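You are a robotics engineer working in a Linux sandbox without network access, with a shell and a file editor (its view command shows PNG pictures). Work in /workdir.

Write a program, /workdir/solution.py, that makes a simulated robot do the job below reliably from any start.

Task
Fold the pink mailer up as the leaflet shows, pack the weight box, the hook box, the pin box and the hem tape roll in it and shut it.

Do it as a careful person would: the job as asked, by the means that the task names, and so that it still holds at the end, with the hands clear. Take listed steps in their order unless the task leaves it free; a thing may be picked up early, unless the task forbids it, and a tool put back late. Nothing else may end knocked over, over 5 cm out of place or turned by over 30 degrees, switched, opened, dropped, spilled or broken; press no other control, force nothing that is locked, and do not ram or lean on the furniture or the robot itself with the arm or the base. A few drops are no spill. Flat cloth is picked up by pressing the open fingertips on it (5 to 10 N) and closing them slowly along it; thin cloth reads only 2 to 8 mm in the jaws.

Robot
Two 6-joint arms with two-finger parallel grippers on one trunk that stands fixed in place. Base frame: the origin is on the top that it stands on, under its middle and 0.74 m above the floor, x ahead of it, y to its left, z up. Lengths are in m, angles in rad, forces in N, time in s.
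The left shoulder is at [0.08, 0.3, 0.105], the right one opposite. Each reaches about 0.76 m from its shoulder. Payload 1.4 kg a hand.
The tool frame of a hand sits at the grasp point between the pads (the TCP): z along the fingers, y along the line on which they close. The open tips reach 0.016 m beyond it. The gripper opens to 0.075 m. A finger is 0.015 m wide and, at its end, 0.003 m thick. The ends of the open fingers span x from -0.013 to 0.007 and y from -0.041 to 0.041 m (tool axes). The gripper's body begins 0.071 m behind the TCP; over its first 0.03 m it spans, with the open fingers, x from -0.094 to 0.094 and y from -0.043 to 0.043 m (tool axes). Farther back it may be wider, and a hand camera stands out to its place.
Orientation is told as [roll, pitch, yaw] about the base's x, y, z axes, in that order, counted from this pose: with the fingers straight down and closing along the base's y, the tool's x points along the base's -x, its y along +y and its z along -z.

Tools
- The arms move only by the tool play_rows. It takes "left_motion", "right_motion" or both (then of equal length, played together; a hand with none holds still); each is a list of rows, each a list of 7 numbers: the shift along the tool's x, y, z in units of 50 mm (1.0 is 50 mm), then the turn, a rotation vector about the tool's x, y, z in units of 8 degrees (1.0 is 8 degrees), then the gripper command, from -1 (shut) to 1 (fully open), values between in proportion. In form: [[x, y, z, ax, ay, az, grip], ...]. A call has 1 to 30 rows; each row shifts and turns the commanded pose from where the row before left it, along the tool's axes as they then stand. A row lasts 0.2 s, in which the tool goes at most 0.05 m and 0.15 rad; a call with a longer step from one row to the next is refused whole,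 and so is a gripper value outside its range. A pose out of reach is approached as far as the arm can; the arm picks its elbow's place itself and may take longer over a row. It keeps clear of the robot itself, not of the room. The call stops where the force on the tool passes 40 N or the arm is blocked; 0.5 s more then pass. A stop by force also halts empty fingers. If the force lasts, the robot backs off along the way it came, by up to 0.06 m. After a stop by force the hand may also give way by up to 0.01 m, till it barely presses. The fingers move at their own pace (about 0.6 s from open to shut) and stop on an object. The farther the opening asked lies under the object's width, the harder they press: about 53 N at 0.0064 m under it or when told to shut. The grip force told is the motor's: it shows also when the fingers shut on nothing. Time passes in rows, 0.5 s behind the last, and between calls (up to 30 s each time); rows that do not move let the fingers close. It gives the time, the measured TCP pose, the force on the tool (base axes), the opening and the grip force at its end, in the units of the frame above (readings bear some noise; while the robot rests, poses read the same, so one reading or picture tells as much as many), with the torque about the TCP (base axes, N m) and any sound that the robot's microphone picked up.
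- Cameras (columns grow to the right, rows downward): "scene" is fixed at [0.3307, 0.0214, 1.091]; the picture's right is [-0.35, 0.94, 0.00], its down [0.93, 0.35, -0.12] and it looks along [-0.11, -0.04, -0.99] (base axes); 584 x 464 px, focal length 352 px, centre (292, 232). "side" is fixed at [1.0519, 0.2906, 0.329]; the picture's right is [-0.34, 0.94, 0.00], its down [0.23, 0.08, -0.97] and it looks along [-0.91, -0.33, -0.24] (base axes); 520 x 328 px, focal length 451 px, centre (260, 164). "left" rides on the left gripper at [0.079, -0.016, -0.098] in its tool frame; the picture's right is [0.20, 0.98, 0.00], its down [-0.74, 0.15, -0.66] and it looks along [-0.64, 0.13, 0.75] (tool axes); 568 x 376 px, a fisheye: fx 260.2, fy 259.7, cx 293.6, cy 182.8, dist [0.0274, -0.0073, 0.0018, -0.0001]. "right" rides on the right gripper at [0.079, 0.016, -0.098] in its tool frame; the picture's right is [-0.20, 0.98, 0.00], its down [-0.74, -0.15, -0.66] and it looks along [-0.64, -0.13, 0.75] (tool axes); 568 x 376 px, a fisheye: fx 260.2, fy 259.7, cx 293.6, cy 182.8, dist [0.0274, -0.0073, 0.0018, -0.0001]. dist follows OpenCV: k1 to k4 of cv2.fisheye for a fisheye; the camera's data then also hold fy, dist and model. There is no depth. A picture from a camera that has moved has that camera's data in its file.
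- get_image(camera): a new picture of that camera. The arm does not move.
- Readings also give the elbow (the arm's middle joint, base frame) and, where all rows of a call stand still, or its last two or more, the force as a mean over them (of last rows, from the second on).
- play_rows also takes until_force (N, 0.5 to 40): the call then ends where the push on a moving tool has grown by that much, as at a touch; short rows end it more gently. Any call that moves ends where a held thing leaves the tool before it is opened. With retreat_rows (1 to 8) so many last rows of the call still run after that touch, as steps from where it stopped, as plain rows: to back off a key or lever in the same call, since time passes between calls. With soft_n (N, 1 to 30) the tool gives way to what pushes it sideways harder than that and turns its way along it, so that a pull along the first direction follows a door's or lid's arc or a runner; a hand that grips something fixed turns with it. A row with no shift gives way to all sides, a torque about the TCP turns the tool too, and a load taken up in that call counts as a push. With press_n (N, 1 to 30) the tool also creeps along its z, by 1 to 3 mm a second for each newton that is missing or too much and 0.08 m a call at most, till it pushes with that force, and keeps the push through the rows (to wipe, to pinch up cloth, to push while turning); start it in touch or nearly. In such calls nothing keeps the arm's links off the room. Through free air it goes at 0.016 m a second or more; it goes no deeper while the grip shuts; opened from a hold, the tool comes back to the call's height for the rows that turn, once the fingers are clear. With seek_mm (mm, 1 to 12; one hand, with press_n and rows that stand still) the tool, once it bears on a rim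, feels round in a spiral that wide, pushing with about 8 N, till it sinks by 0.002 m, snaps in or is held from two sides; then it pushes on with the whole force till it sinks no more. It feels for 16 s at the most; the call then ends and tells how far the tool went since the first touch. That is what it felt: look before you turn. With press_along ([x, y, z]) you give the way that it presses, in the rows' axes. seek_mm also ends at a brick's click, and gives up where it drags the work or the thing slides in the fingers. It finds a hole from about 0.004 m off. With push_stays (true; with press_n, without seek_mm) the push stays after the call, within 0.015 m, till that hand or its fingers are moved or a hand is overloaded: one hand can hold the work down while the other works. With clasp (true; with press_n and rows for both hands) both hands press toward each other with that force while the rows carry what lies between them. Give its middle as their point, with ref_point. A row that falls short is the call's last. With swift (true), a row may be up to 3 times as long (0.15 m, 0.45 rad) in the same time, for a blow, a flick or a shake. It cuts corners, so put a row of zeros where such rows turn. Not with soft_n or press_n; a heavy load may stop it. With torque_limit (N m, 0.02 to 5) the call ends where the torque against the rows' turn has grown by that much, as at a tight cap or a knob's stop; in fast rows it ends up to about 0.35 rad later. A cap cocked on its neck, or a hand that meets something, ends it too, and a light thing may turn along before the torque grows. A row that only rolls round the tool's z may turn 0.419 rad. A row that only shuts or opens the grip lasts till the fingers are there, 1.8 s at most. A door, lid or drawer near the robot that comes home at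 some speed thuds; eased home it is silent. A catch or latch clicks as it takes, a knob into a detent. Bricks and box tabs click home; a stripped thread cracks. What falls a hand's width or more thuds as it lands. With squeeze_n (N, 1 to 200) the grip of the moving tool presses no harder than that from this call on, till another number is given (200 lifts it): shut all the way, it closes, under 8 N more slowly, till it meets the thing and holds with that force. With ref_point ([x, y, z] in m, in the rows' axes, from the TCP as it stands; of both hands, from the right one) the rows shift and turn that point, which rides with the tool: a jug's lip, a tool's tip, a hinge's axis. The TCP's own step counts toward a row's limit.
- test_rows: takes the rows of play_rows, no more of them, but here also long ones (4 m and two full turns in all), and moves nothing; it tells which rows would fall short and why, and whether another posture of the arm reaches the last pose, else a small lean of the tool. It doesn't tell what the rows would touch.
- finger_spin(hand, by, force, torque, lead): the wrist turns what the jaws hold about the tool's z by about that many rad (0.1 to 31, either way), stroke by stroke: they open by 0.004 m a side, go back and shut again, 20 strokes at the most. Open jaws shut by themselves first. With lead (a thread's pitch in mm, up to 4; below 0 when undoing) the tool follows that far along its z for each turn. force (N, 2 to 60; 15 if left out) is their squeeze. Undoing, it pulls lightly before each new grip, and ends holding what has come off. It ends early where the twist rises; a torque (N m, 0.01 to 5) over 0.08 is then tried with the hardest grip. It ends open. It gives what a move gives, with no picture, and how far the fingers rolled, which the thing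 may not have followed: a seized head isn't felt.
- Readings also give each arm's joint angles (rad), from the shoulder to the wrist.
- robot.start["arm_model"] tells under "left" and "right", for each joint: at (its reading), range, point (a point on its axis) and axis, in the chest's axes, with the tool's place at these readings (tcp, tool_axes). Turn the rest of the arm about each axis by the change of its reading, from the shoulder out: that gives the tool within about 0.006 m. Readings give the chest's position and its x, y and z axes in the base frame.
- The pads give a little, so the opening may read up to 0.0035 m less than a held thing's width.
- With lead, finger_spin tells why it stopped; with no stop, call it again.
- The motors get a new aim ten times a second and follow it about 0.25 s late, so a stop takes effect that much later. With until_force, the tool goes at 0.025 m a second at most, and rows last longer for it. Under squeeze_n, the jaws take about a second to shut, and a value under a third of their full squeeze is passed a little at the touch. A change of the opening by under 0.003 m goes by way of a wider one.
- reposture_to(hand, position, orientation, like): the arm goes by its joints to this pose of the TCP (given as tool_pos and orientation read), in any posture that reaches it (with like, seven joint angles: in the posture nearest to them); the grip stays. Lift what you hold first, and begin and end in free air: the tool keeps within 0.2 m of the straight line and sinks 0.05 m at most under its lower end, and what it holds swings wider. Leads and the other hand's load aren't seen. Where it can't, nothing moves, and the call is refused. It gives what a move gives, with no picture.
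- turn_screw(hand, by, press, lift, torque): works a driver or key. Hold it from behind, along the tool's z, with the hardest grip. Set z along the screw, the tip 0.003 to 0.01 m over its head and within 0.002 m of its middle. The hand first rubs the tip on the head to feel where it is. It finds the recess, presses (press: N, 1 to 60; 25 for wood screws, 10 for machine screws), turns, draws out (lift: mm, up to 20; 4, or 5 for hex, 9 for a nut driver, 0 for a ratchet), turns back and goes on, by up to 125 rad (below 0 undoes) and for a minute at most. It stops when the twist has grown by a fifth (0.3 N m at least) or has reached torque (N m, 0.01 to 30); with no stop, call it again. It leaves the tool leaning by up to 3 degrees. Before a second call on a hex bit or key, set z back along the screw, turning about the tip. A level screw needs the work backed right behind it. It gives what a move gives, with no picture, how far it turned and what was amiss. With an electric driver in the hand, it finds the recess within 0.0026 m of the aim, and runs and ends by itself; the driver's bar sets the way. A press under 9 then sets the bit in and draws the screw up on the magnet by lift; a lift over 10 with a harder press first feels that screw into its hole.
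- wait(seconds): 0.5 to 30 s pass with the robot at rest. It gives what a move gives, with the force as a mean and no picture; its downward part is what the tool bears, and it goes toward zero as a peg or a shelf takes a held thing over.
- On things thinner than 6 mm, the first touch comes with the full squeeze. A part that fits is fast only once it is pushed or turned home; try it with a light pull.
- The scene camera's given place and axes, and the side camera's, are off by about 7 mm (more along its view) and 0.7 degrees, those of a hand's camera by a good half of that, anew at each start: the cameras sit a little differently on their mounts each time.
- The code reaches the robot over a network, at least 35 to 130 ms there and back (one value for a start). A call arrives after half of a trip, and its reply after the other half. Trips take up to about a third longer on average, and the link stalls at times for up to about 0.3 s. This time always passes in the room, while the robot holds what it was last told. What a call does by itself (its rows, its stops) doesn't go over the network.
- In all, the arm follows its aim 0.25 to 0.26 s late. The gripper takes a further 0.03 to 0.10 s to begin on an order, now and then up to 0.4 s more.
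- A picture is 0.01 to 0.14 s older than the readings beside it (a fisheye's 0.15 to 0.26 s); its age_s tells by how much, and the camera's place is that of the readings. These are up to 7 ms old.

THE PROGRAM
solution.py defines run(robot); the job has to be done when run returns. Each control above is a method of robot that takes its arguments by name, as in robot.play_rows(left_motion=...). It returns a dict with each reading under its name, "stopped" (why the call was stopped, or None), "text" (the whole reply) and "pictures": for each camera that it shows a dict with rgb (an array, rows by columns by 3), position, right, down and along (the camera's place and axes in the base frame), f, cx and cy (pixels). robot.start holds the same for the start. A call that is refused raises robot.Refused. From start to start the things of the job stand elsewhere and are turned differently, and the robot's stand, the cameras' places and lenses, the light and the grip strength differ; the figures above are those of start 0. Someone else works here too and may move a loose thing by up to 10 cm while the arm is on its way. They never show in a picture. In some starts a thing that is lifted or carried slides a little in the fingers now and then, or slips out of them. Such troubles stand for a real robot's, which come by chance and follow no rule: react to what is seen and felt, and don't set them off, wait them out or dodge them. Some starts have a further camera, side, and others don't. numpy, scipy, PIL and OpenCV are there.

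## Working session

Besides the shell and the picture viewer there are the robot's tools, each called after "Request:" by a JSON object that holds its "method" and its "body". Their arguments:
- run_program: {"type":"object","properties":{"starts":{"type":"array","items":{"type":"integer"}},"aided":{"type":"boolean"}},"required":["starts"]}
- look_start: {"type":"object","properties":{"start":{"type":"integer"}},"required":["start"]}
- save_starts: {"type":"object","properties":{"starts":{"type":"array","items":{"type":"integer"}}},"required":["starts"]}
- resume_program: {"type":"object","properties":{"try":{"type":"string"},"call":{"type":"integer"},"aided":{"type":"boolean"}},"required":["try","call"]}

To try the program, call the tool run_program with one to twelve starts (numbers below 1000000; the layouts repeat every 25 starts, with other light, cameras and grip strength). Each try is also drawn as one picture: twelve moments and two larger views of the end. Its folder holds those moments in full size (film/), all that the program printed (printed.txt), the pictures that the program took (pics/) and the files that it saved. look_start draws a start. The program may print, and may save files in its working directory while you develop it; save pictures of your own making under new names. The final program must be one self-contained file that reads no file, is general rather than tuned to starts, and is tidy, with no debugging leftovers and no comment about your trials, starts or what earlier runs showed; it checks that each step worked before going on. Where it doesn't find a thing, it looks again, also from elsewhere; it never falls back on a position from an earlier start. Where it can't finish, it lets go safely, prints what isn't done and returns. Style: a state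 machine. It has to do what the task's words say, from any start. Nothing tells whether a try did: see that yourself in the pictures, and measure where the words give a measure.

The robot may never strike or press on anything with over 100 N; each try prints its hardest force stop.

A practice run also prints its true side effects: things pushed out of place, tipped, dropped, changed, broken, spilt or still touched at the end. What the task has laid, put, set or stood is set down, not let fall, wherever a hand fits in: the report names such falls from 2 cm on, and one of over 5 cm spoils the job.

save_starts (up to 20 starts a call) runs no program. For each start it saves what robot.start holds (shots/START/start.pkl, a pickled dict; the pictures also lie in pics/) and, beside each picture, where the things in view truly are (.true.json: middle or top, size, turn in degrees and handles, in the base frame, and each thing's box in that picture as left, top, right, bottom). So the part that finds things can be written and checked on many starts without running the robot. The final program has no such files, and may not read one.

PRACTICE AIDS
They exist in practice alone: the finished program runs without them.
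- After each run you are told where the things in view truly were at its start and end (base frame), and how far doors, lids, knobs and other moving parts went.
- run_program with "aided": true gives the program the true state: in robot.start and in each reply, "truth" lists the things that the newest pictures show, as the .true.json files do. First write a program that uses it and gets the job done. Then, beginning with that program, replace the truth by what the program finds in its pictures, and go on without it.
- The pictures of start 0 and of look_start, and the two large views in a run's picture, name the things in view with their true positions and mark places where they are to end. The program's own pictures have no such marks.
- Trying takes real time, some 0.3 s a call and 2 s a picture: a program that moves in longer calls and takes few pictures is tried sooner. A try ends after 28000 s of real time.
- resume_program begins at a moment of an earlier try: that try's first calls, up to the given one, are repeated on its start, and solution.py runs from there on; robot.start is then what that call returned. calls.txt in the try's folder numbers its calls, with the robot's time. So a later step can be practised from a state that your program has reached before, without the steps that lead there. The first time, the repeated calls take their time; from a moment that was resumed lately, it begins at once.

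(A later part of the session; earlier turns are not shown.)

```bash
cd /workdir; python3 -c "
import json,pickle
import numpy as np
for i in range(25):
    t=json.load(open(f'shots/{i}/pics/000_scene.true.json'))['things']
    s=pickle.load(open(f'shots/{i}/start.pkl','rb'))
    P=s['pictures']
    print(i,list(P), P['scene']['position'], P['scene']['f'], s['left_tool_pos'],s['right_tool_pos'])
    for th in t:
        if any(k in th['name'] for k in ['mailer','box','tape','tray']):
            print('    ',th['name'],th.get('centre',th.get('top')),th.get('size'),th.get('yaw'),th.get('pivot',''),th.get('axis',''))
"
python3 -c "
import pickle,cv2,numpy as np
ims=[]
for i in range(25):
    s=pickle.load(open(f'/workdir/shots/{i}/start.pkl','rb'))
    im=s['pictures']['scene']['rgb'][:,:,::-1].copy()
    cv2.putText(im,str(i),(10,30),0,1,(0,255,255),2)
    ims.append(im)
for k in range(0,24,6):
    cv2.imwrite(f'/workdir/pics/m{k}.png',np.vstack([np.hstack(ims[k:k+3]),np.hstack(ims[k+3:k+6])]))
"
```

```text
0 ['scene', 'right', 'left', 'side'] [0.3307 0.0214 1.091 ] 352.4 [0.3968, 0.295, 0.1254] [0.3981, -0.2953, 0.1192]
     pink mailer [0.092, -0.106, 0.002] [0.196, 0.128, 0.003] 45.0  
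     weight box [0.339, 0.238, 0.014] [0.072, 0.046, 0.018] -42.0  
     pink mailer inside [0.089, -0.103, 0.003] [0.152, 0.101] 45.0  
     hook box [0.41, 0.164, 0.015] [0.068, 0.046, 0.02] -49.0  
     pin box [0.395, 0.292, 0.014] [0.06, 0.04, 0.018] -44.0  
     hem tape roll [0.466, 0.219, 0.015] [0.048, 0.048, 0.02] -46.0  
     notions order tray [0.402, 0.228, 0.005] [0.205, 0.16, 0.009] -46.0  
     pink mailer right front ear [0.247, -0.086, 0.002] None None [0.228, -0.108, 0.002] [0.71, -0.71, 0.0]
1 ['scene', 'right', 'left', 'side'] [ 0.0818 -0.1802  1.0584] 494.6 [0.3961, 0.2956, 0.1126] [0.3968, -0.2953, 0.1196]
     pink mailer [0.127, -0.071, 0.002] [0.196, 0.128, 0.003] 45.0  
     weight box [0.376, 0.249, 0.014] [0.072, 0.046, 0.018] 64.0  
     pink mailer inside [0.124, -0.068, 0.003] [0.152, 0.101] 45.0  
     hook box [0.427, 0.337, 0.015] [0.068, 0.046, 0.02] 57.0  
     pin box [0.309, 0.288, 0.014] [0.06, 0.04, 0.018] 62.0  
     hem tape roll [0.359, 0.377, 0.015] [0.048, 0.048, 0.02] 60.0  
     notions order tray [0.368, 0.313, 0.005] [0.205, 0.16, 0.009] 60.0  
     pink mailer right inner wall [0.27, 0.072, 0.002] None None [0.248, 0.05, 0.002] [0.71, -0.71, 0.0]
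     pink mailer front wall [0.195, -0.139, 0.002] None None [0.173, -0.116, 0.002] [-0.71, -0.71, 0.0]
2 ['scene', 'right', 'left', 'side'] [0.4908 0.07   1.0881] 543.1 [0.1894, 0.6289, 0.1095] [0.3966, -0.2954, 0.1192]
     pink mailer [0.233, 0.035, 0.002] [0.196, 0.128, 0.003] 45.0  
     weight box [0.445, 0.403, 0.014] [0.072, 0.046, 0.018] 135.0  
     pink mailer inside [0.231, 0.038, 0.003] [0.152, 0.101] 45.0  
     hook box [0.378, 0.48, 0.015] [0.068, 0.046, 0.02] 128.0  
     pin box [0.386, 0.352, 0.014] [0.06, 0.04, 0.018] 133.0  
     hem tape roll [0.318, 0.428, 0.015] [0.048, 0.048, 0.02] 131.0  
     pink mailer left front ear [0.213, -0.119, 0.002] None None [0.235, -0.101, 0.002] [-0.71, 0.71, 0.0]
     pink mailer front wall [0.301, -0.033, 0.002] None None [0.279, -0.01, 0.002] [-0.71, -0.71, 0.0]
     notions order tray [0.382, 0.416, 0.005] [0.205, 0.16, 0.009] 131.0  
     pink mailer left outer wall [0.141, -0.057, 0.002] None None [0.164, -0.034, 0.002] [-0.71, 0.71, 0.0]
     pink mailer right front ear [0.388, 0.055, 0.002] None None [0.369, 0.034, 0.002] [0.71, -0.71, 0.0]
     pink mailer left wall top [0.115, -0.083, 0.002] None None [0.118, -0.08, 0.002] [-0.71, 0.71, 0.0]
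     pink mailer left inner wall [0.09, -0.108, 0.002] None None [0.113, -0.085, 0.002] [-0.71, 0.71, 0.0]
     pink mailer right lid wing [0.176, 0.25, 0.002] None None [0.161, 0.231, 0.002] [0.71, -0.71, 0.0]
3 ['scene', 'right', 'left', 'side'] [0.5405 0.0532 1.0866] 485.7 [0.3983, 0.2955, 0.12] [0.3979, -0.2953, 0.1131]
     pink mailer [0.092, -0.106, 0.002] [0.196, 0.128, 0.003] 45.0  
     weight box [0.403, 0.23, 0.014] [0.072, 0.046, 0.018] 103.0  
     pink mailer inside [0.089, -0.103, 0.003] [0.152, 0.101] 45.0  
     hook box [0.387, 0.33, 0.015] [0.068, 0.046, 0.02] 96.0  
     pin box [0.326, 0.217, 0.014] [0.06, 0.04, 0.018] 101.0  
     hem tape roll [0.309, 0.318, 0.015] [0.048, 0.048, 0.02] 99.0  
     notions order tray [0.356, 0.274, 0.005] [0.205, 0.16, 0.009] 99.0  
     pink mailer right front ear [0.247, -0.086, 0.002] None None [0.228, -0.108, 0.002] [0.71, -0.71, 0.0]
4 ['scene', 'right', 'left', 'side'] [0.48   0.0159 1.4114] 548.2 [0.3958, 0.2953, 0.1129] [0.397, -0.2953, 0.1191]
     pink mailer [0.233, 0.035, 0.002] [0.196, 0.128, 0.003] 45.0  
     weight box [0.544, 0.328, 0.014] [0.072, 0.046, 0.018] -137.0  
     pink mailer inside [0.231, 0.038, 0.003] [0.152, 0.101] 45.0  
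     hook box [0.465, 0.264, 0.015] [0.068, 0.046, 0.02] -144.0  
     pin box [0.593, 0.267, 0.014] [0.06, 0.04, 0.018] -139.0  
     hem tape roll [0.514, 0.202, 0.015] [0.048, 0.048, 0.02] -141.0  
     pink mailer right inner wall [0.376, 0.178, 0.002] None None [0.354, 0.156, 0.002] [0.71, -0.71, 0.0]
     notions order tray [0.529, 0.265, 0.005] [0.205, 0.16, 0.009] -141.0  
     pink mailer right wall top [0.351, 0.153, 0.002] None None [0.349, 0.151, 0.002] [0.71, -0.71, 0.0]
     pink mailer right back ear [0.253, 0.19, 0.002] None None [0.232, 0.171, 0.002] [0.71, -0.71, 0.0]
     pink mailer right outer wall [0.326, 0.128, 0.002] None None [0.303, 0.105, 0.002] [0.71, -0.71, 0.0]
     pink mailer right lid wing [0.176, 0.25, 0.002] None None [0.161, 0.231, 0.002] [0.71, -0.71, 0.0]
     pink mailer right front ear [0.388, 0.055, 0.002] None None [0.369, 0.034, 0.002] [0.71, -0.71, 0.0]
     pink mailer left front ear [0.213, -0.119, 0.002] None None [0.235, -0.101, 0.002] [-0.71, 0.71, 0.0]
     pink mailer front wall [0.301, -0.033, 0.002] None None [0.279, -0.01, 0.002] [-0.71, -0.71, 0.0]
     pink mailer back wall [0.165, 0.104, 0.002] None None [0.188, 0.081, 0.002] [0.71, 0.71, 0.0]
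5 ['scene', 'right', 'left', 'side'] [0.2619 0.0515 1.0742] 384.8 [0.3966, 0.2948, 0.1134] [0.3977, -0.2956, 0.1198]
     pink mailer [0.092, -0.106, 0.002] [0.196, 0.128, 0.003] 45.0  
     weight box [0.418, 0.296, 0.014] [0.072, 0.046, 0.018] -124.0  
     pink mailer inside [0.089, -0.103, 0.003] [0.152, 0.101] 45.0  
     hook box [0.355, 0.215, 0.015] [0.068, 0.046, 0.02] -131.0  
     pin box [0.48, 0.247, 0.014] [0.06, 0.04, 0.018] -126.0  
     hem tape roll [0.417, 0.167, 0.015] [0.048, 0.048, 0.02] -128.0  
     notions order tray [0.417, 0.231, 0.005] [0.205, 0.16, 0.009] -128.0  
     pink mailer right front ear [0.247, -0.086, 0.002] None None [0.228, -0.108, 0.002] [0.71, -0.71, 0.0]
6 ['scene', 'right', 'left', 'side'] [ 0.2672 -0.0274  1.0918] 443.4 [0.3967, 0.2954, 0.1258] [0.3966, -0.2947, 0.1235]
     pink mailer [0.163, -0.035, 0.002] [0.196, 0.128, 0.003] 45.0  
     weight box [0.377, 0.382, 0.014] [0.072, 0.046, 0.018] -78.0  
     pink mailer inside [0.16, -0.033, 0.003] [0.152, 0.101] 45.0  
     hook box [0.391, 0.281, 0.015] [0.068, 0.046, 0.02] -85.0  
     pin box [0.454, 0.393, 0.014] [0.06, 0.04, 0.018] -80.0  
     hem tape roll [0.469, 0.292, 0.015] [0.048, 0.048, 0.02] -82.0  
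     notions order tray [0.422, 0.337, 0.005] [0.205, 0.16, 0.009] -82.0  
     pink mailer right inner wall [0.306, 0.108, 0.002] None None [0.283, 0.085, 0.002] [0.71, -0.71, 0.0]
     pink mailer right wall top [0.281, 0.083, 0.002] None None [0.278, 0.08, 0.002] [0.71, -0.71, 0.0]
     pink mailer front wall [0.231, -0.103, 0.002] None None [0.208, -0.081, 0.002] [-0.71, -0.71, 0.0]
     pink mailer left front ear [0.143, -0.19, 0.002] None None [0.164, -0.171, 0.002] [-0.71, 0.71, 0.0]
     pink mailer right outer wall [0.255, 0.057, 0.002] None None [0.232, 0.034, 0.002] [0.71, -0.71, 0.0]
7 ['scene', 'right', 'left', 'side'] [0.6338 0.0598 1.0386] 536.1 [0.1883, 0.6302, 0.1101] [0.3972, -0.2954, 0.1192]
     pink mailer [0.233, 0.035, 0.002] [0.196, 0.128, 0.003] 45.0  
     weight box [0.317, 0.442, 0.014] [0.072, 0.046, 0.018] -54.0  
     pink mailer inside [0.231, 0.038, 0.003] [0.152, 0.101] 45.0  
     hook box [0.371, 0.355, 0.015] [0.068, 0.046, 0.02] -61.0  
     pin box [0.384, 0.483, 0.014] [0.06, 0.04, 0.018] -56.0  
     hem tape roll [0.438, 0.397, 0.015] [0.048, 0.048, 0.02] -58.0  
     pink mailer left front ear [0.213, -0.119, 0.002] None None [0.235, -0.101, 0.002] [-0.71, 0.71, 0.0]
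     notions order tray [0.377, 0.419, 0.005] [0.205, 0.16, 0.009] -58.0  
     pink mailer front wall [0.301, -0.033, 0.002] None None [0.279, -0.01, 0.002] [-0.71, -0.71, 0.0]
     pink mailer left outer wall [0.141, -0.057, 0.002] None None [0.164, -0.034, 0.002] [-0.71, 0.71, 0.0]
     pink mailer right front ear [0.388, 0.055, 0.002] None None [0.369, 0.034, 0.002] [0.71, -0.71, 0.0]
     pink mailer left wall top [0.115, -0.083, 0.002] None None [0.118, -0.08, 0.002] [-0.71, 0.71, 0.0]
     pink mailer left inner wall [0.09, -0.108, 0.002] None None [0.113, -0.085, 0.002] [-0.71, 0.71, 0.0]
     pink mailer right lid wing [0.176, 0.25, 0.002] None None [0.161, 0.231, 0.002] [0.71, -0.71, 0.0]
8 ['scene', 'right', 'left', 'side'] [ 5.3770e-01 -8.0000e-04  1.0472e+00] 455.9 [0.3965, 0.2953, 0.1166] [0.3939, -0.2955, 0.1237]
     pink mailer [0.127, -0.141, 0.002] [0.196, 0.128, 0.003] 45.0  
     weight box [0.388, 0.194, 0.014] [0.072, 0.046, 0.018] 149.0  
     pink mailer inside [0.124, -0.139, 0.003] [0.152, 0.101] 45.0  
     hook box [0.304, 0.253, 0.015] [0.068, 0.046, 0.02] 142.0  
     pin box [0.343, 0.13, 0.014] [0.06, 0.04, 0.018] 147.0  
     hem tape roll [0.259, 0.188, 0.015] [0.048, 0.048, 0.02] 145.0  
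     notions order tray [0.324, 0.191, 0.005] [0.205, 0.16, 0.009] 145.0  
     pink mailer right front ear [0.282, -0.121, 0.002] None None [0.263, -0.143, 0.002] [0.71, -0.71, 0.0]
     pink mailer front wall [0.195, -0.209, 0.002] None None [0.173, -0.187, 0.002] [-0.71, -0.71, 0.0]
9 ['scene', 'right', 'left', 'side'] [3.429e-01 1.000e-03 1.055e+00] 375.5 [0.3968, 0.2949, 0.116] [0.3974, -0.2958, 0.1226]
     pink mailer [0.092, -0.106, 0.002] [0.196, 0.128, 0.003] 45.0  
     weight box [0.418, 0.119, 0.014] [0.072, 0.046, 0.018] 113.0  
     pink mailer inside [0.089, -0.103, 0.003] [0.152, 0.101] 45.0  
     hook box [0.384, 0.215, 0.015] [0.068, 0.046, 0.02] 106.0  
     pin box [0.345, 0.093, 0.014] [0.06, 0.04, 0.018] 111.0  
     hem tape roll [0.31, 0.189, 0.015] [0.048, 0.048, 0.02] 109.0  
     notions order tray [0.365, 0.154, 0.005] [0.205, 0.16, 0.009] 109.0  
     pink mailer right front ear [0.247, -0.086, 0.002] None None [0.228, -0.108, 0.002] [0.71, -0.71, 0.0]
     pink mailer front wall [0.16, -0.174, 0.002] None None [0.137, -0.151, 0.002] [-0.71, -0.71, 0.0]
10 ['scene', 'right', 'left', 'side'] [ 0.2009 -0.1774  1.0183] 443.6 [0.397, 0.2949, 0.1133] [0.3977, -0.2957, 0.1193]
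     pink mailer [0.163, -0.035, 0.002] [0.196, 0.128, 0.003] 45.0  
     weight box [0.343, 0.446, 0.014] [0.072, 0.046, 0.018] -119.0  
     pink mailer inside [0.16, -0.033, 0.003] [0.152, 0.101] 45.0  
     hook box [0.287, 0.361, 0.015] [0.068, 0.046, 0.02] -126.0  
     pin box [0.408, 0.403, 0.014] [0.06, 0.04, 0.018] -121.0  
     hem tape roll [0.353, 0.317, 0.015] [0.048, 0.048, 0.02] -123.0  
     notions order tray [0.348, 0.382, 0.005] [0.205, 0.16, 0.009] -123.0  
     pink mailer right inner wall [0.306, 0.108, 0.002] None None [0.283, 0.085, 0.002] [0.71, -0.71, 0.0]
     pink mailer right wall top [0.281, 0.083, 0.002] None None [0.278, 0.08, 0.002] [0.71, -0.71, 0.0]
     pink mailer front wall [0.231, -0.103, 0.002] None None [0.208, -0.081, 0.002] [-0.71, -0.71, 0.0]
     pink mailer right outer wall [0.255, 0.057, 0.002] None None [0.232, 0.034, 0.002] [0.71, -0.71, 0.0]
     pink mailer right back ear [0.183, 0.119, 0.002] None None [0.161, 0.101, 0.002] [0.71, -0.71, 0.0]
11 ['scene', 'right', 'left', 'side'] [0.5771 0.2718 1.4308] 637.4 [0.3965, 0.2955, 0.1134] [0.3974, -0.2952, 0.1196]
     pink mailer [0.14, 0.09, 0.002] [0.196, 0.128, 0.003] 90.0  
     weight box [0.162, 0.475, 0.014] [0.072, 0.046, 0.018] 96.0  
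     pink mailer inside [0.136, 0.09, 0.003] [0.152, 0.101] 90.0  
     hook box [0.159, 0.577, 0.015] [0.068, 0.046, 0.02] 89.0  
     pin box [0.084, 0.473, 0.014] [0.06, 0.04, 0.018] 94.0  
     hem tape roll [0.08, 0.575, 0.015] [0.048, 0.048, 0.02] 92.0  
     pink mailer right front ear [0.235, 0.214, 0.002] None None [0.237, 0.185, 0.002] [1.0, 0.0, 0.0]
     pink mailer right inner wall [0.14, 0.292, 0.002] None None [0.14, 0.26, 0.002] [1.0, 0.0, 0.0]
     pink mailer right wall top [0.14, 0.257, 0.002] None None [0.14, 0.253, 0.002] [1.0, 0.0, 0.0]
     pink mailer front wall [0.236, 0.09, 0.002] None None [0.204, 0.09, 0.002] [0.0, -1.0, 0.0]
     pink mailer right outer wall [0.14, 0.221, 0.002] None None [0.14, 0.188, 0.002] [1.0, 0.0, 0.0]
     pink mailer left front ear [0.235, -0.034, 0.002] None None [0.237, -0.005, 0.002] [-1.0, 0.0, 0.0]
     pink mailer left inner wall [0.14, -0.112, 0.002] None None [0.14, -0.08, 0.002] [-1.0, 0.0, 0.0]
     pink mailer left wall top [0.14, -0.077, 0.002] None None [0.14, -0.073, 0.002] [-1.0, 0.0, 0.0]
     notions order tray [0.121, 0.525, 0.005] [0.205, 0.16, 0.009] 92.0  
     pink mailer right back ear [0.045, 0.214, 0.002] None None [0.043, 0.185, 0.002] [1.0, 0.0, 0.0]
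12 ['scene', 'right', 'left', 'side'] [0.3604 0.0548 1.1035] 418.5 [0.3966, 0.2948, 0.1134] [0.3969, -0.2951, 0.1189]
     pink mailer [0.092, -0.106, 0.002] [0.196, 0.128, 0.003] 45.0  
     weight box [0.457, 0.24, 0.014] [0.072, 0.046, 0.018] 177.0  
     pink mailer inside [0.089, -0.103, 0.003] [0.152, 0.101] 45.0  
     hook box [0.356, 0.252, 0.015] [0.068, 0.046, 0.02] 170.0  
     pin box [0.448, 0.162, 0.014] [0.06, 0.04, 0.018] 175.0  
     hem tape roll [0.346, 0.174, 0.015] [0.048, 0.048, 0.02] 173.0  
     notions order tray [0.402, 0.207, 0.005] [0.205, 0.16, 0.009] 173.0  
     pink mailer right front ear [0.247, -0.086, 0.002] None None [0.228, -0.108, 0.002] [0.71, -0.71, 0.0]
13 ['scene', 'right', 'left', 'side'] [ 0.1348 -0.1869  1.0136] 497.4 [0.3957, 0.2948, 0.1127] [0.3972, -0.2957, 0.1191]
     pink mailer [0.163, -0.035, 0.002] [0.196, 0.128, 0.003] 45.0  
     weight box [0.433, 0.262, 0.014] [0.072, 0.046, 0.018] 128.0  
     pink mailer inside [0.16, -0.033, 0.003] [0.152, 0.101] 45.0  
     hook box [0.376, 0.347, 0.015] [0.068, 0.046, 0.02] 121.0  
     pin box [0.368, 0.219, 0.014] [0.06, 0.04, 0.018] 126.0  
     hem tape roll [0.31, 0.303, 0.015] [0.048, 0.048, 0.02] 124.0  
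     notions order tray [0.372, 0.283, 0.005] [0.205, 0.16, 0.009] 124.0  
     pink mailer right inner wall [0.306, 0.108, 0.002] None None [0.283, 0.085, 0.002] [0.71, -0.71, 0.0]
     pink mailer right wall top [0.281, 0.083, 0.002] None None [0.278, 0.08, 0.002] [0.71, -0.71, 0.0]
     pink mailer front wall [0.231, -0.103, 0.002] None None [0.208, -0.081, 0.002] [-0.71, -0.71, 0.0]
     pink mailer right back ear [0.183, 0.119, 0.002] None None [0.161, 0.101, 0.002] [0.71, -0.71, 0.0]
     pink mailer right outer wall [0.255, 0.057, 0.002] None None [0.232, 0.034, 0.002] [0.71, -0.71, 0.0]
14 ['scene', 'right', 'left', 'side'] [0.5786 0.1146 1.0604] 502.1 [0.1881, 0.6287, 0.1097] [0.3965, -0.2957, 0.1193]
     pink mailer [0.233, 0.035, 0.002] [0.196, 0.128, 0.003] 45.0  
     weight box [0.362, 0.36, 0.014] [0.072, 0.046, 0.018] 24.0  
     pink mailer inside [0.231, 0.038, 0.003] [0.152, 0.101] 45.0  
     hook box [0.458, 0.394, 0.015] [0.068, 0.046, 0.02] 17.0  
     pin box [0.335, 0.433, 0.014] [0.06, 0.04, 0.018] 22.0  
     hem tape roll [0.431, 0.469, 0.015] [0.048, 0.048, 0.02] 20.0  
     pink mailer left front ear [0.213, -0.119, 0.002] None None [0.235, -0.101, 0.002] [-0.71, 0.71, 0.0]
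     pink mailer front wall [0.301, -0.033, 0.002] None None [0.279, -0.01, 0.002] [-0.71, -0.71, 0.0]
     notions order tray [0.396, 0.414, 0.005] [0.205, 0.16, 0.009] 20.0  
     pink mailer left outer wall [0.141, -0.057, 0.002] None None [0.164, -0.034, 0.002] [-0.71, 0.71, 0.0]
     pink mailer right front ear [0.388, 0.055, 0.002] None None [0.369, 0.034, 0.002] [0.71, -0.71, 0.0]
     pink mailer left wall top [0.115, -0.083, 0.002] None None [0.118, -0.08, 0.002] [-0.71, 0.71, 0.0]
     pink mailer left inner wall [0.09, -0.108, 0.002] None None [0.113, -0.085, 0.002] [-0.71, 0.71, 0.0]
     pink mailer right lid wing [0.176, 0.25, 0.002] None None [0.161, 0.231, 0.002] [0.71, -0.71, 0.0]
15 ['scene', 'right', 'left', 'side'] [ 0.0158 -0.1734  1.0096] 496.6 [0.393, 0.296, 0.1135] [0.3965, -0.2949, 0.1192]
     pink mailer [0.163, -0.035, 0.002] [0.196, 0.128, 0.003] 45.0  
     weight box [0.32, 0.342, 0.014] [0.072, 0.046, 0.018] -31.0  
     pink mailer inside [0.16, -0.033, 0.003] [0.152, 0.101] 45.0  
     hook box [0.403, 0.283, 0.015] [0.068, 0.046, 0.02] -38.0  
     pin box [0.364, 0.405, 0.014] [0.06, 0.04, 0.018] -33.0  
     hem tape roll [0.448, 0.348, 0.015] [0.048, 0.048, 0.02] -35.0  
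     notions order tray [0.384, 0.344, 0.005] [0.205, 0.16, 0.009] -35.0  
     pink mailer right inner wall [0.306, 0.108, 0.002] None None [0.283, 0.085, 0.002] [0.71, -0.71, 0.0]
     pink mailer right wall top [0.281, 0.083, 0.002] None None [0.278, 0.08, 0.002] [0.71, -0.71, 0.0]
     pink mailer front wall [0.231, -0.103, 0.002] None None [0.208, -0.081, 0.002] [-0.71, -0.71, 0.0]
     pink mailer right back ear [0.183, 0.119, 0.002] None None [0.161, 0.101, 0.002] [0.71, -0.71, 0.0]
     pink mailer right outer wall [0.255, 0.057, 0.002] None None [0.232, 0.034, 0.002] [0.71, -0.71, 0.0]
16 ['scene', 'right', 'left', 'side'] [0.4673 0.1722 1.4915] 637.4 [0.3969, 0.2948, 0.1128] [0.3967, -0.2952, 0.1191]
     pink mailer [0.14, 0.09, 0.002] [0.196, 0.128, 0.003] 90.0  
     weight box [0.229, 0.624, 0.014] [0.072, 0.046, 0.018] -172.0  
     pink mailer inside [0.136, 0.09, 0.003] [0.152, 0.101] 90.0  
     hook box [0.128, 0.617, 0.015] [0.068, 0.046, 0.02] -179.0  
     pin box [0.234, 0.546, 0.014] [0.06, 0.04, 0.018] -174.0  
     hem tape roll [0.133, 0.538, 0.015] [0.048, 0.048, 0.02] -176.0  
     pink mailer right front ear [0.235, 0.214, 0.002] None None [0.237, 0.185, 0.002] [1.0, 0.0, 0.0]
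     pink mailer right inner wall [0.14, 0.292, 0.002] None None [0.14, 0.26, 0.002] [1.0, 0.0, 0.0]
     pink mailer right wall top [0.14, 0.257, 0.002] None None [0.14, 0.253, 0.002] [1.0, 0.0, 0.0]
     pink mailer front wall [0.236, 0.09, 0.002] None None [0.204, 0.09, 0.002] [0.0, -1.0, 0.0]
     pink mailer right outer wall [0.14, 0.221, 0.002] None None [0.14, 0.188, 0.002] [1.0, 0.0, 0.0]
     pink mailer left front ear [0.235, -0.034, 0.002] None None [0.237, -0.005, 0.002] [-1.0, 0.0, 0.0]
     pink mailer left inner wall [0.14, -0.112, 0.002] None None [0.14, -0.08, 0.002] [-1.0, 0.0, 0.0]
     pink mailer left wall top [0.14, -0.077, 0.002] None None [0.14, -0.073, 0.002] [-1.0, 0.0, 0.0]
     notions order tray [0.181, 0.581, 0.005] [0.205, 0.16, 0.009] -176.0  
     pink mailer right back ear [0.045, 0.214, 0.002] None None [0.043, 0.185, 0.002] [1.0, 0.0, 0.0]
17 ['scene', 'right', 'left', 'side'] [0.2921 0.0534 1.0735] 445.2 [0.3973, 0.2957, 0.1133] [0.3967, -0.2957, 0.12]
     pink mailer [0.092, -0.106, 0.002] [0.196, 0.128, 0.003] 45.0  
     weight box [0.353, 0.305, 0.014] [0.072, 0.046, 0.018] -128.0  
     pink mailer inside [0.089, -0.103, 0.003] [0.152, 0.101] 45.0  
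     hook box [0.284, 0.23, 0.015] [0.068, 0.046, 0.02] -135.0  
     pin box [0.411, 0.253, 0.014] [0.06, 0.04, 0.018] -130.0  
     hem tape roll [0.343, 0.177, 0.015] [0.048, 0.048, 0.02] -132.0  
     notions order tray [0.347, 0.241, 0.005] [0.205, 0.16, 0.009] -132.0  
     pink mailer right front ear [0.247, -0.086, 0.002] None None [0.228, -0.108, 0.002] [0.71, -0.71, 0.0]
18 ['scene', 'right', 'left', 'side'] [3.4800e-01 7.0000e-04 1.1058e+00] 346.8 [0.3967, 0.2955, 0.1154] [0.3955, -0.2955, 0.1222]
     pink mailer [0.092, -0.106, 0.002] [0.196, 0.128, 0.003] 45.0  
     weight box [0.344, 0.152, 0.014] [0.072, 0.046, 0.018] -26.0  
     pink mailer inside [0.089, -0.103, 0.003] [0.152, 0.101] 45.0  
     hook box [0.432, 0.101, 0.015] [0.068, 0.046, 0.02] -33.0  
     pin box [0.383, 0.219, 0.014] [0.06, 0.04, 0.018] -28.0  
     hem tape roll [0.472, 0.169, 0.015] [0.048, 0.048, 0.02] -30.0  
     notions order tray [0.408, 0.16, 0.005] [0.205, 0.16, 0.009] -30.0  
     pink mailer right front ear [0.247, -0.086, 0.002] None None [0.228, -0.108, 0.002] [0.71, -0.71, 0.0]
19 ['scene', 'right', 'left', 'side'] [0.277  0.021  1.0472] 394.9 [0.3971, 0.2957, 0.1128] [0.397, -0.2954, 0.1193]
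     pink mailer [0.163, -0.035, 0.002] [0.196, 0.128, 0.003] 45.0  
     weight box [0.417, 0.276, 0.014] [0.072, 0.046, 0.018] 129.0  
     pink mailer inside [0.16, -0.033, 0.003] [0.152, 0.101] 45.0  
     hook box [0.359, 0.36, 0.015] [0.068, 0.046, 0.02] 122.0  
     pin box [0.353, 0.232, 0.014] [0.06, 0.04, 0.018] 127.0  
     hem tape roll [0.294, 0.315, 0.015] [0.048, 0.048, 0.02] 125.0  
     notions order tray [0.356, 0.296, 0.005] [0.205, 0.16, 0.009] 125.0  
     pink mailer right inner wall [0.306, 0.108, 0.002] None None [0.283, 0.085, 0.002] [0.71, -0.71, 0.0]
     pink mailer right wall top [0.281, 0.083, 0.002] None None [0.278, 0.08, 0.002] [0.71, -0.71, 0.0]
     pink mailer front wall [0.231, -0.103, 0.002] None None [0.208, -0.081, 0.002] [-0.71, -0.71, 0.0]
     pink mailer right outer wall [0.255, 0.057, 0.002] None None [0.232, 0.034, 0.002] [0.71, -0.71, 0.0]
     pink mailer right back ear [0.183, 0.119, 0.002] None None [0.161, 0.101, 0.002] [0.71, -0.71, 0.0]
20 ['scene', 'right', 'left', 'side'] [ 0.1114 -0.1409  1.0142] 483.7 [0.3972, 0.2952, 0.1128] [0.397, -0.295, 0.1191]
     pink mailer [0.233, 0.035, 0.002] [0.196, 0.128, 0.003] 45.0  
     weight box [0.329, 0.392, 0.014] [0.072, 0.046, 0.018] -44.0  
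     pink mailer inside [0.231, 0.038, 0.003] [0.152, 0.101] 45.0  
     hook box [0.398, 0.316, 0.015] [0.068, 0.046, 0.02] -51.0  
     pin box [0.387, 0.444, 0.014] [0.06, 0.04, 0.018] -46.0  
     hem tape roll [0.456, 0.369, 0.015] [0.048, 0.048, 0.02] -48.0  
     notions order tray [0.392, 0.38, 0.005] [0.205, 0.16, 0.009] -48.0  
     pink mailer right inner wall [0.376, 0.178, 0.002] None None [0.354, 0.156, 0.002] [0.71, -0.71, 0.0]
     pink mailer right wall top [0.351, 0.153, 0.002] None None [0.349, 0.151, 0.002] [0.71, -0.71, 0.0]
     pink mailer right back ear [0.253, 0.19, 0.002] None None [0.232, 0.171, 0.002] [0.71, -0.71, 0.0]
     pink mailer right outer wall [0.326, 0.128, 0.002] None None [0.303, 0.105, 0.002] [0.71, -0.71, 0.0]
     pink mailer right lid wing [0.176, 0.25, 0.002] None None [0.161, 0.231, 0.002] [0.71, -0.71, 0.0]
     pink mailer right front ear [0.388, 0.055, 0.002] None None [0.369, 0.034, 0.002] [0.71, -0.71, 0.0]
     pink mailer left front ear [0.213, -0.119, 0.002] None None [0.235, -0.101, 0.002] [-0.71, 0.71, 0.0]
     pink mailer front wall [0.301, -0.033, 0.002] None None [0.279, -0.01, 0.002] [-0.71, -0.71, 0.0]
     pink mailer back wall [0.165, 0.104, 0.002] None None [0.188, 0.081, 0.002] [0.71, 0.71, 0.0]
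21 ['scene', 'right', 'left', 'side'] [0.4053 0.1908 1.0666] 425.0 [0.3973, 0.2955, 0.1085] [0.3987, -0.2959, 0.1202]
     pink mailer [0.163, -0.035, 0.002] [0.196, 0.128, 0.003] 45.0  
     weight box [0.426, 0.19, 0.014] [0.072, 0.046, 0.018] 46.0  
     pink mailer inside [0.16, -0.033, 0.003] [0.152, 0.101] 45.0  
     hook box [0.502, 0.258, 0.015] [0.068, 0.046, 0.02] 39.0  
     pin box [0.374, 0.248, 0.014] [0.06, 0.04, 0.018] 44.0  
     hem tape roll [0.449, 0.316, 0.015] [0.048, 0.048, 0.02] 42.0  
     notions order tray [0.438, 0.253, 0.005] [0.205, 0.16, 0.009] 42.0  
     pink mailer right inner wall [0.306, 0.108, 0.002] None None [0.283, 0.085, 0.002] [0.71, -0.71, 0.0]
     pink mailer right wall top [0.281, 0.083, 0.002] None None [0.278, 0.08, 0.002] [0.71, -0.71, 0.0]
     pink mailer front wall [0.231, -0.103, 0.002] None None [0.208, -0.081, 0.002] [-0.71, -0.71, 0.0]
     pink mailer right outer wall [0.255, 0.057, 0.002] None None [0.232, 0.034, 0.002] [0.71, -0.71, 0.0]
     pink mailer right back ear [0.183, 0.119, 0.002] None None [0.161, 0.101, 0.002] [0.71, -0.71, 0.0]
22 ['scene', 'right', 'left', 'side'] [0.464  0.0884 1.0933] 488.9 [0.1885, 0.6293, 0.11] [0.3979, -0.2958, 0.1191]
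     pink mailer [0.233, 0.035, 0.002] [0.196, 0.128, 0.003] 45.0  
     weight box [0.455, 0.407, 0.014] [0.072, 0.046, 0.018] 66.0  
     pink mailer inside [0.231, 0.038, 0.003] [0.152, 0.101] 45.0  
     hook box [0.503, 0.497, 0.015] [0.068, 0.046, 0.02] 59.0  
     pin box [0.386, 0.444, 0.014] [0.06, 0.04, 0.018] 64.0  
     hem tape roll [0.434, 0.534, 0.015] [0.048, 0.048, 0.02] 62.0  
     pink mailer left front ear [0.213, -0.119, 0.002] None None [0.235, -0.101, 0.002] [-0.71, 0.71, 0.0]
     pink mailer front wall [0.301, -0.033, 0.002] None None [0.279, -0.01, 0.002] [-0.71, -0.71, 0.0]
     notions order tray [0.445, 0.47, 0.005] [0.205, 0.16, 0.009] 62.0  
     pink mailer right front ear [0.388, 0.055, 0.002] None None [0.369, 0.034, 0.002] [0.71, -0.71, 0.0]
     pink mailer left outer wall [0.141, -0.057, 0.002] None None [0.164, -0.034, 0.002] [-0.71, 0.71, 0.0]
     pink mailer left wall top [0.115, -0.083, 0.002] None None [0.118, -0.08, 0.002] [-0.71, 0.71, 0.0]
     pink mailer left inner wall [0.09, -0.108, 0.002] None None [0.113, -0.085, 0.002] [-0.71, 0.71, 0.0]
     pink mailer right lid wing [0.176, 0.25, 0.002] None None [0.161, 0.231, 0.002] [0.71, -0.71, 0.0]
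23 ['scene', 'right', 'left', 'side'] [ 0.305  -0.1066  1.0382] 428.3 [0.399, 0.2955, 0.1191] [0.3965, -0.2948, 0.1188]
     pink mailer [0.163, -0.035, 0.002] [0.196, 0.128, 0.003] 45.0  
     weight box [0.332, 0.373, 0.014] [0.072, 0.046, 0.018] -22.0  
     pink mailer inside [0.16, -0.033, 0.003] [0.152, 0.101] 45.0  
     hook box [0.424, 0.329, 0.015] [0.068, 0.046, 0.02] -29.0  
     pin box [0.366, 0.443, 0.014] [0.06, 0.04, 0.018] -24.0  
     hem tape roll [0.458, 0.4, 0.015] [0.048, 0.048, 0.02] -26.0  
     notions order tray [0.395, 0.386, 0.005] [0.205, 0.16, 0.009] -26.0  
     pink mailer right inner wall [0.306, 0.108, 0.002] None None [0.283, 0.085, 0.002] [0.71, -0.71, 0.0]
     pink mailer right wall top [0.281, 0.083, 0.002] None None [0.278, 0.08, 0.002] [0.71, -0.71, 0.0]
     pink mailer front wall [0.231, -0.103, 0.002] None None [0.208, -0.081, 0.002] [-0.71, -0.71, 0.0]
     pink mailer left front ear [0.143, -0.19, 0.002] None None [0.164, -0.171, 0.002] [-0.71, 0.71, 0.0]
     pink mailer right outer wall [0.255, 0.057, 0.002] None None [0.232, 0.034, 0.002] [0.71, -0.71, 0.0]
24 ['scene', 'right', 'left', 'side'] [ 0.18   -0.1527  1.0129] 447.1 [0.3973, 0.2953, 0.1132] [0.3956, -0.2953, 0.1199]
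     pink mailer [0.163, -0.035, 0.002] [0.196, 0.128, 0.003] 45.0  
     weight box [0.377, 0.411, 0.014] [0.072, 0.046, 0.018] -132.0  
     pink mailer inside [0.16, -0.033, 0.003] [0.152, 0.101] 45.0  
     hook box [0.304, 0.34, 0.015] [0.068, 0.046, 0.02] -139.0  
     pin box [0.431, 0.355, 0.014] [0.06, 0.04, 0.018] -134.0  
     hem tape roll [0.359, 0.283, 0.015] [0.048, 0.048, 0.02] -136.0  
     notions order tray [0.368, 0.347, 0.005] [0.205, 0.16, 0.009] -136.0  
     pink mailer right inner wall [0.306, 0.108, 0.002] None None [0.283, 0.085, 0.002] [0.71, -0.71, 0.0]
     pink mailer right wall top [0.281, 0.083, 0.002] None None [0.278, 0.08, 0.002] [0.71, -0.71, 0.0]
     pink mailer front wall [0.231, -0.103, 0.002] None None [0.208, -0.081, 0.002] [-0.71, -0.71, 0.0]
     pink mailer left front ear [0.143, -0.19, 0.002] None None [0.164, -0.171, 0.002] [-0.71, 0.71, 0.0]
     pink mailer right outer wall [0.255, 0.057, 0.002] None None [0.232, 0.034, 0.002] [0.71, -0.71, 0.0]
```

View /workdir/pics/m0.png

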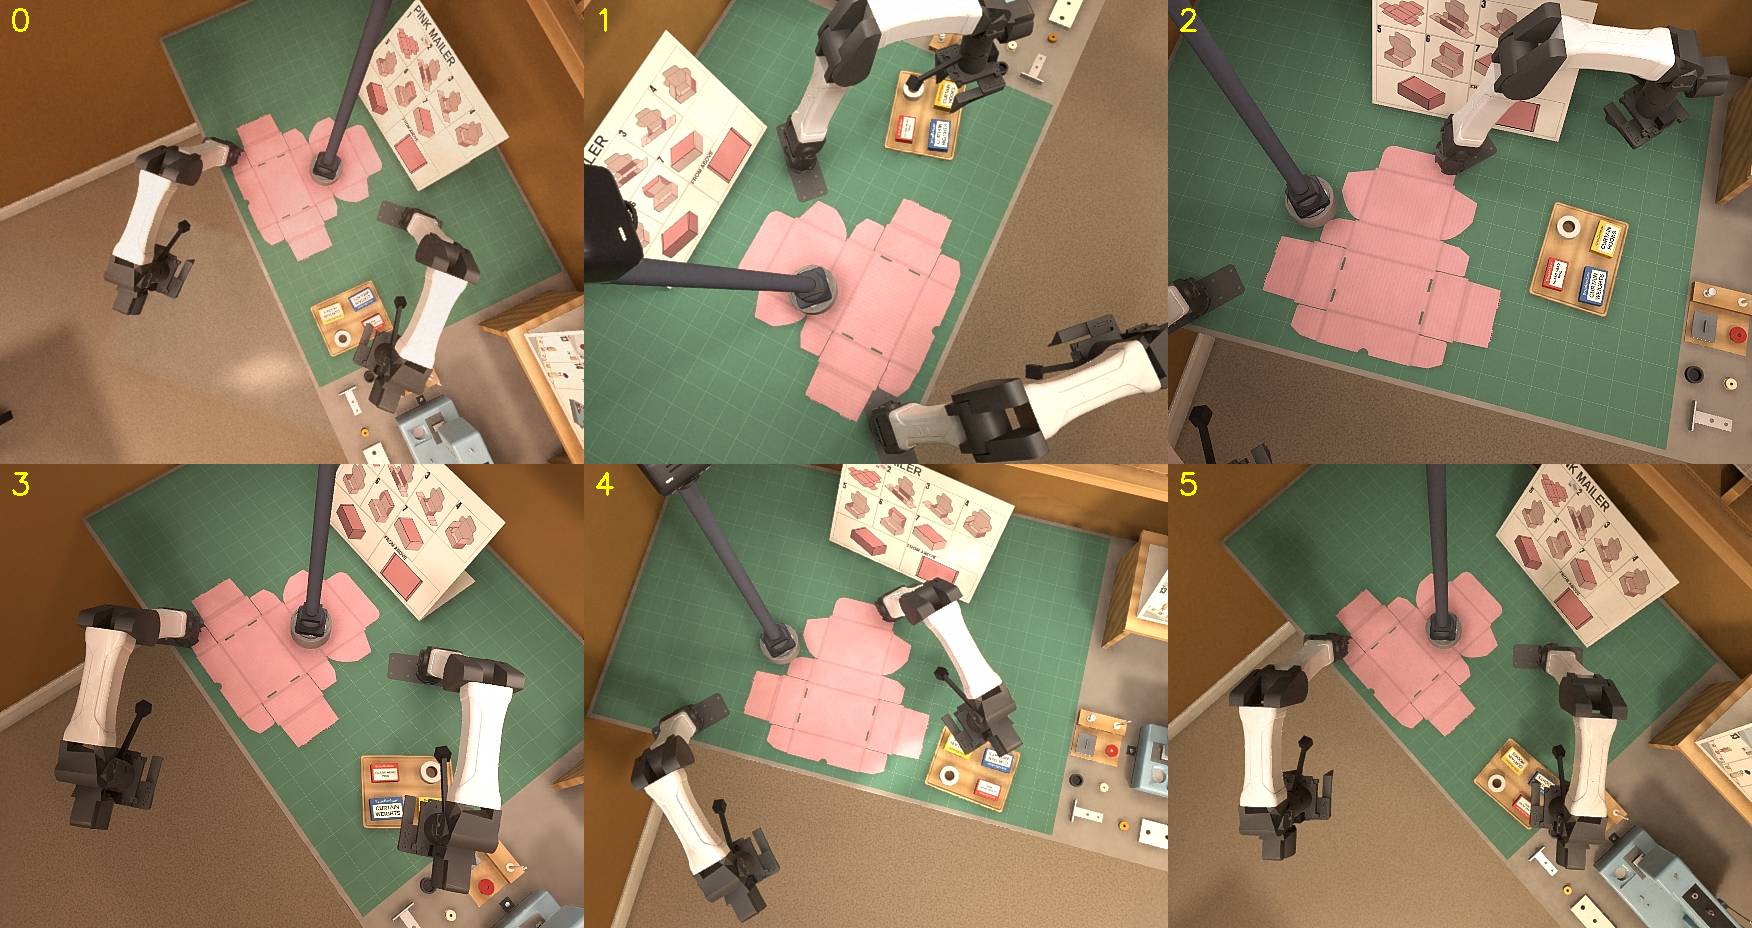

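View /workdir/pics/m6.png

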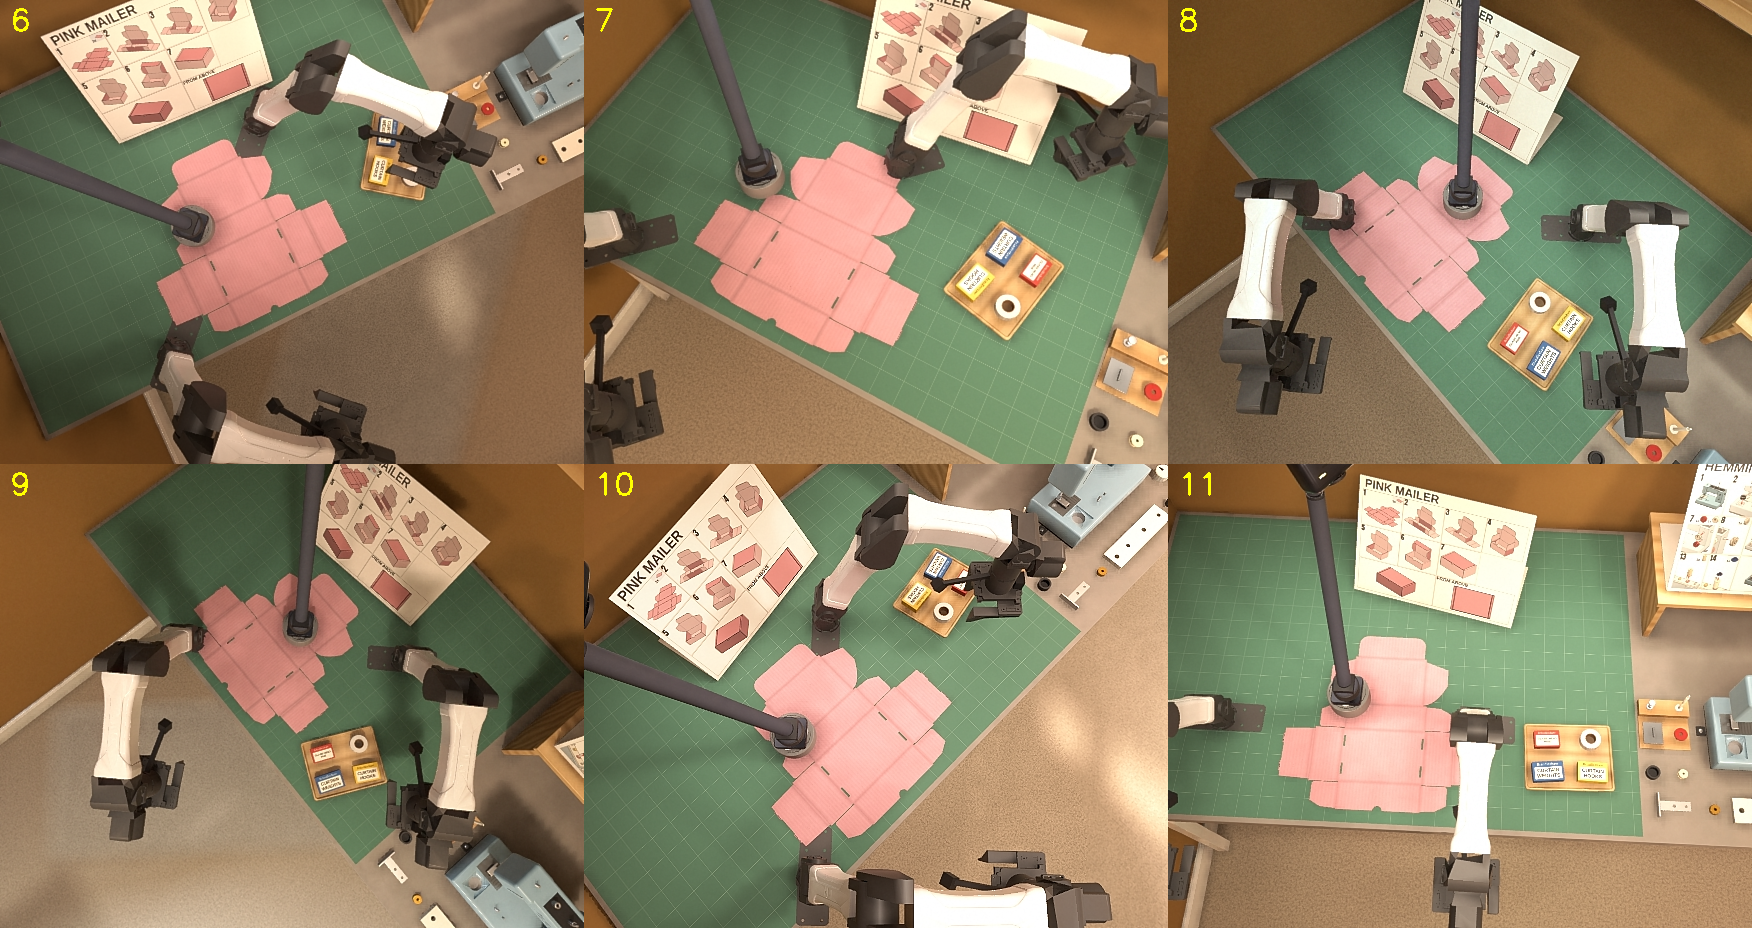

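```bash
cd /workdir; python3 -c "
import pickle,cv2,numpy as np
def ld(i,c='scene'): return pickle.load(open(f'shots/{i}/start.pkl','rb'))['pictures'][c]
a=ld(10)['rgb'][0:230,10:250,::-1]
cv2.imwrite('pics/a.png',cv2.resize(a,None,fx=5,fy=5,interpolation=cv2.INTER_CUBIC))
ims=[]
for i in [1,2,4,6,7,11,14,16,22]:
    im=ld(i,'side')['rgb'][:,:,::-1].copy(); cv2.putText(im,str(i),(10,30),0,1,(0,255,255),2); ims.append(im)
cv2.imwrite('pics/b.png',np.vstack([np.hstack(ims[k:k+3]) for k in (0,3,6)]))
a=ld(7)['rgb'][120:380,90:350,::-1]
cv2.imwrite('pics/c.png',cv2.resize(a,None,fx=4,fy=4,interpolation=cv2.INTER_CUBIC))
"
```

```text
(no output)
```

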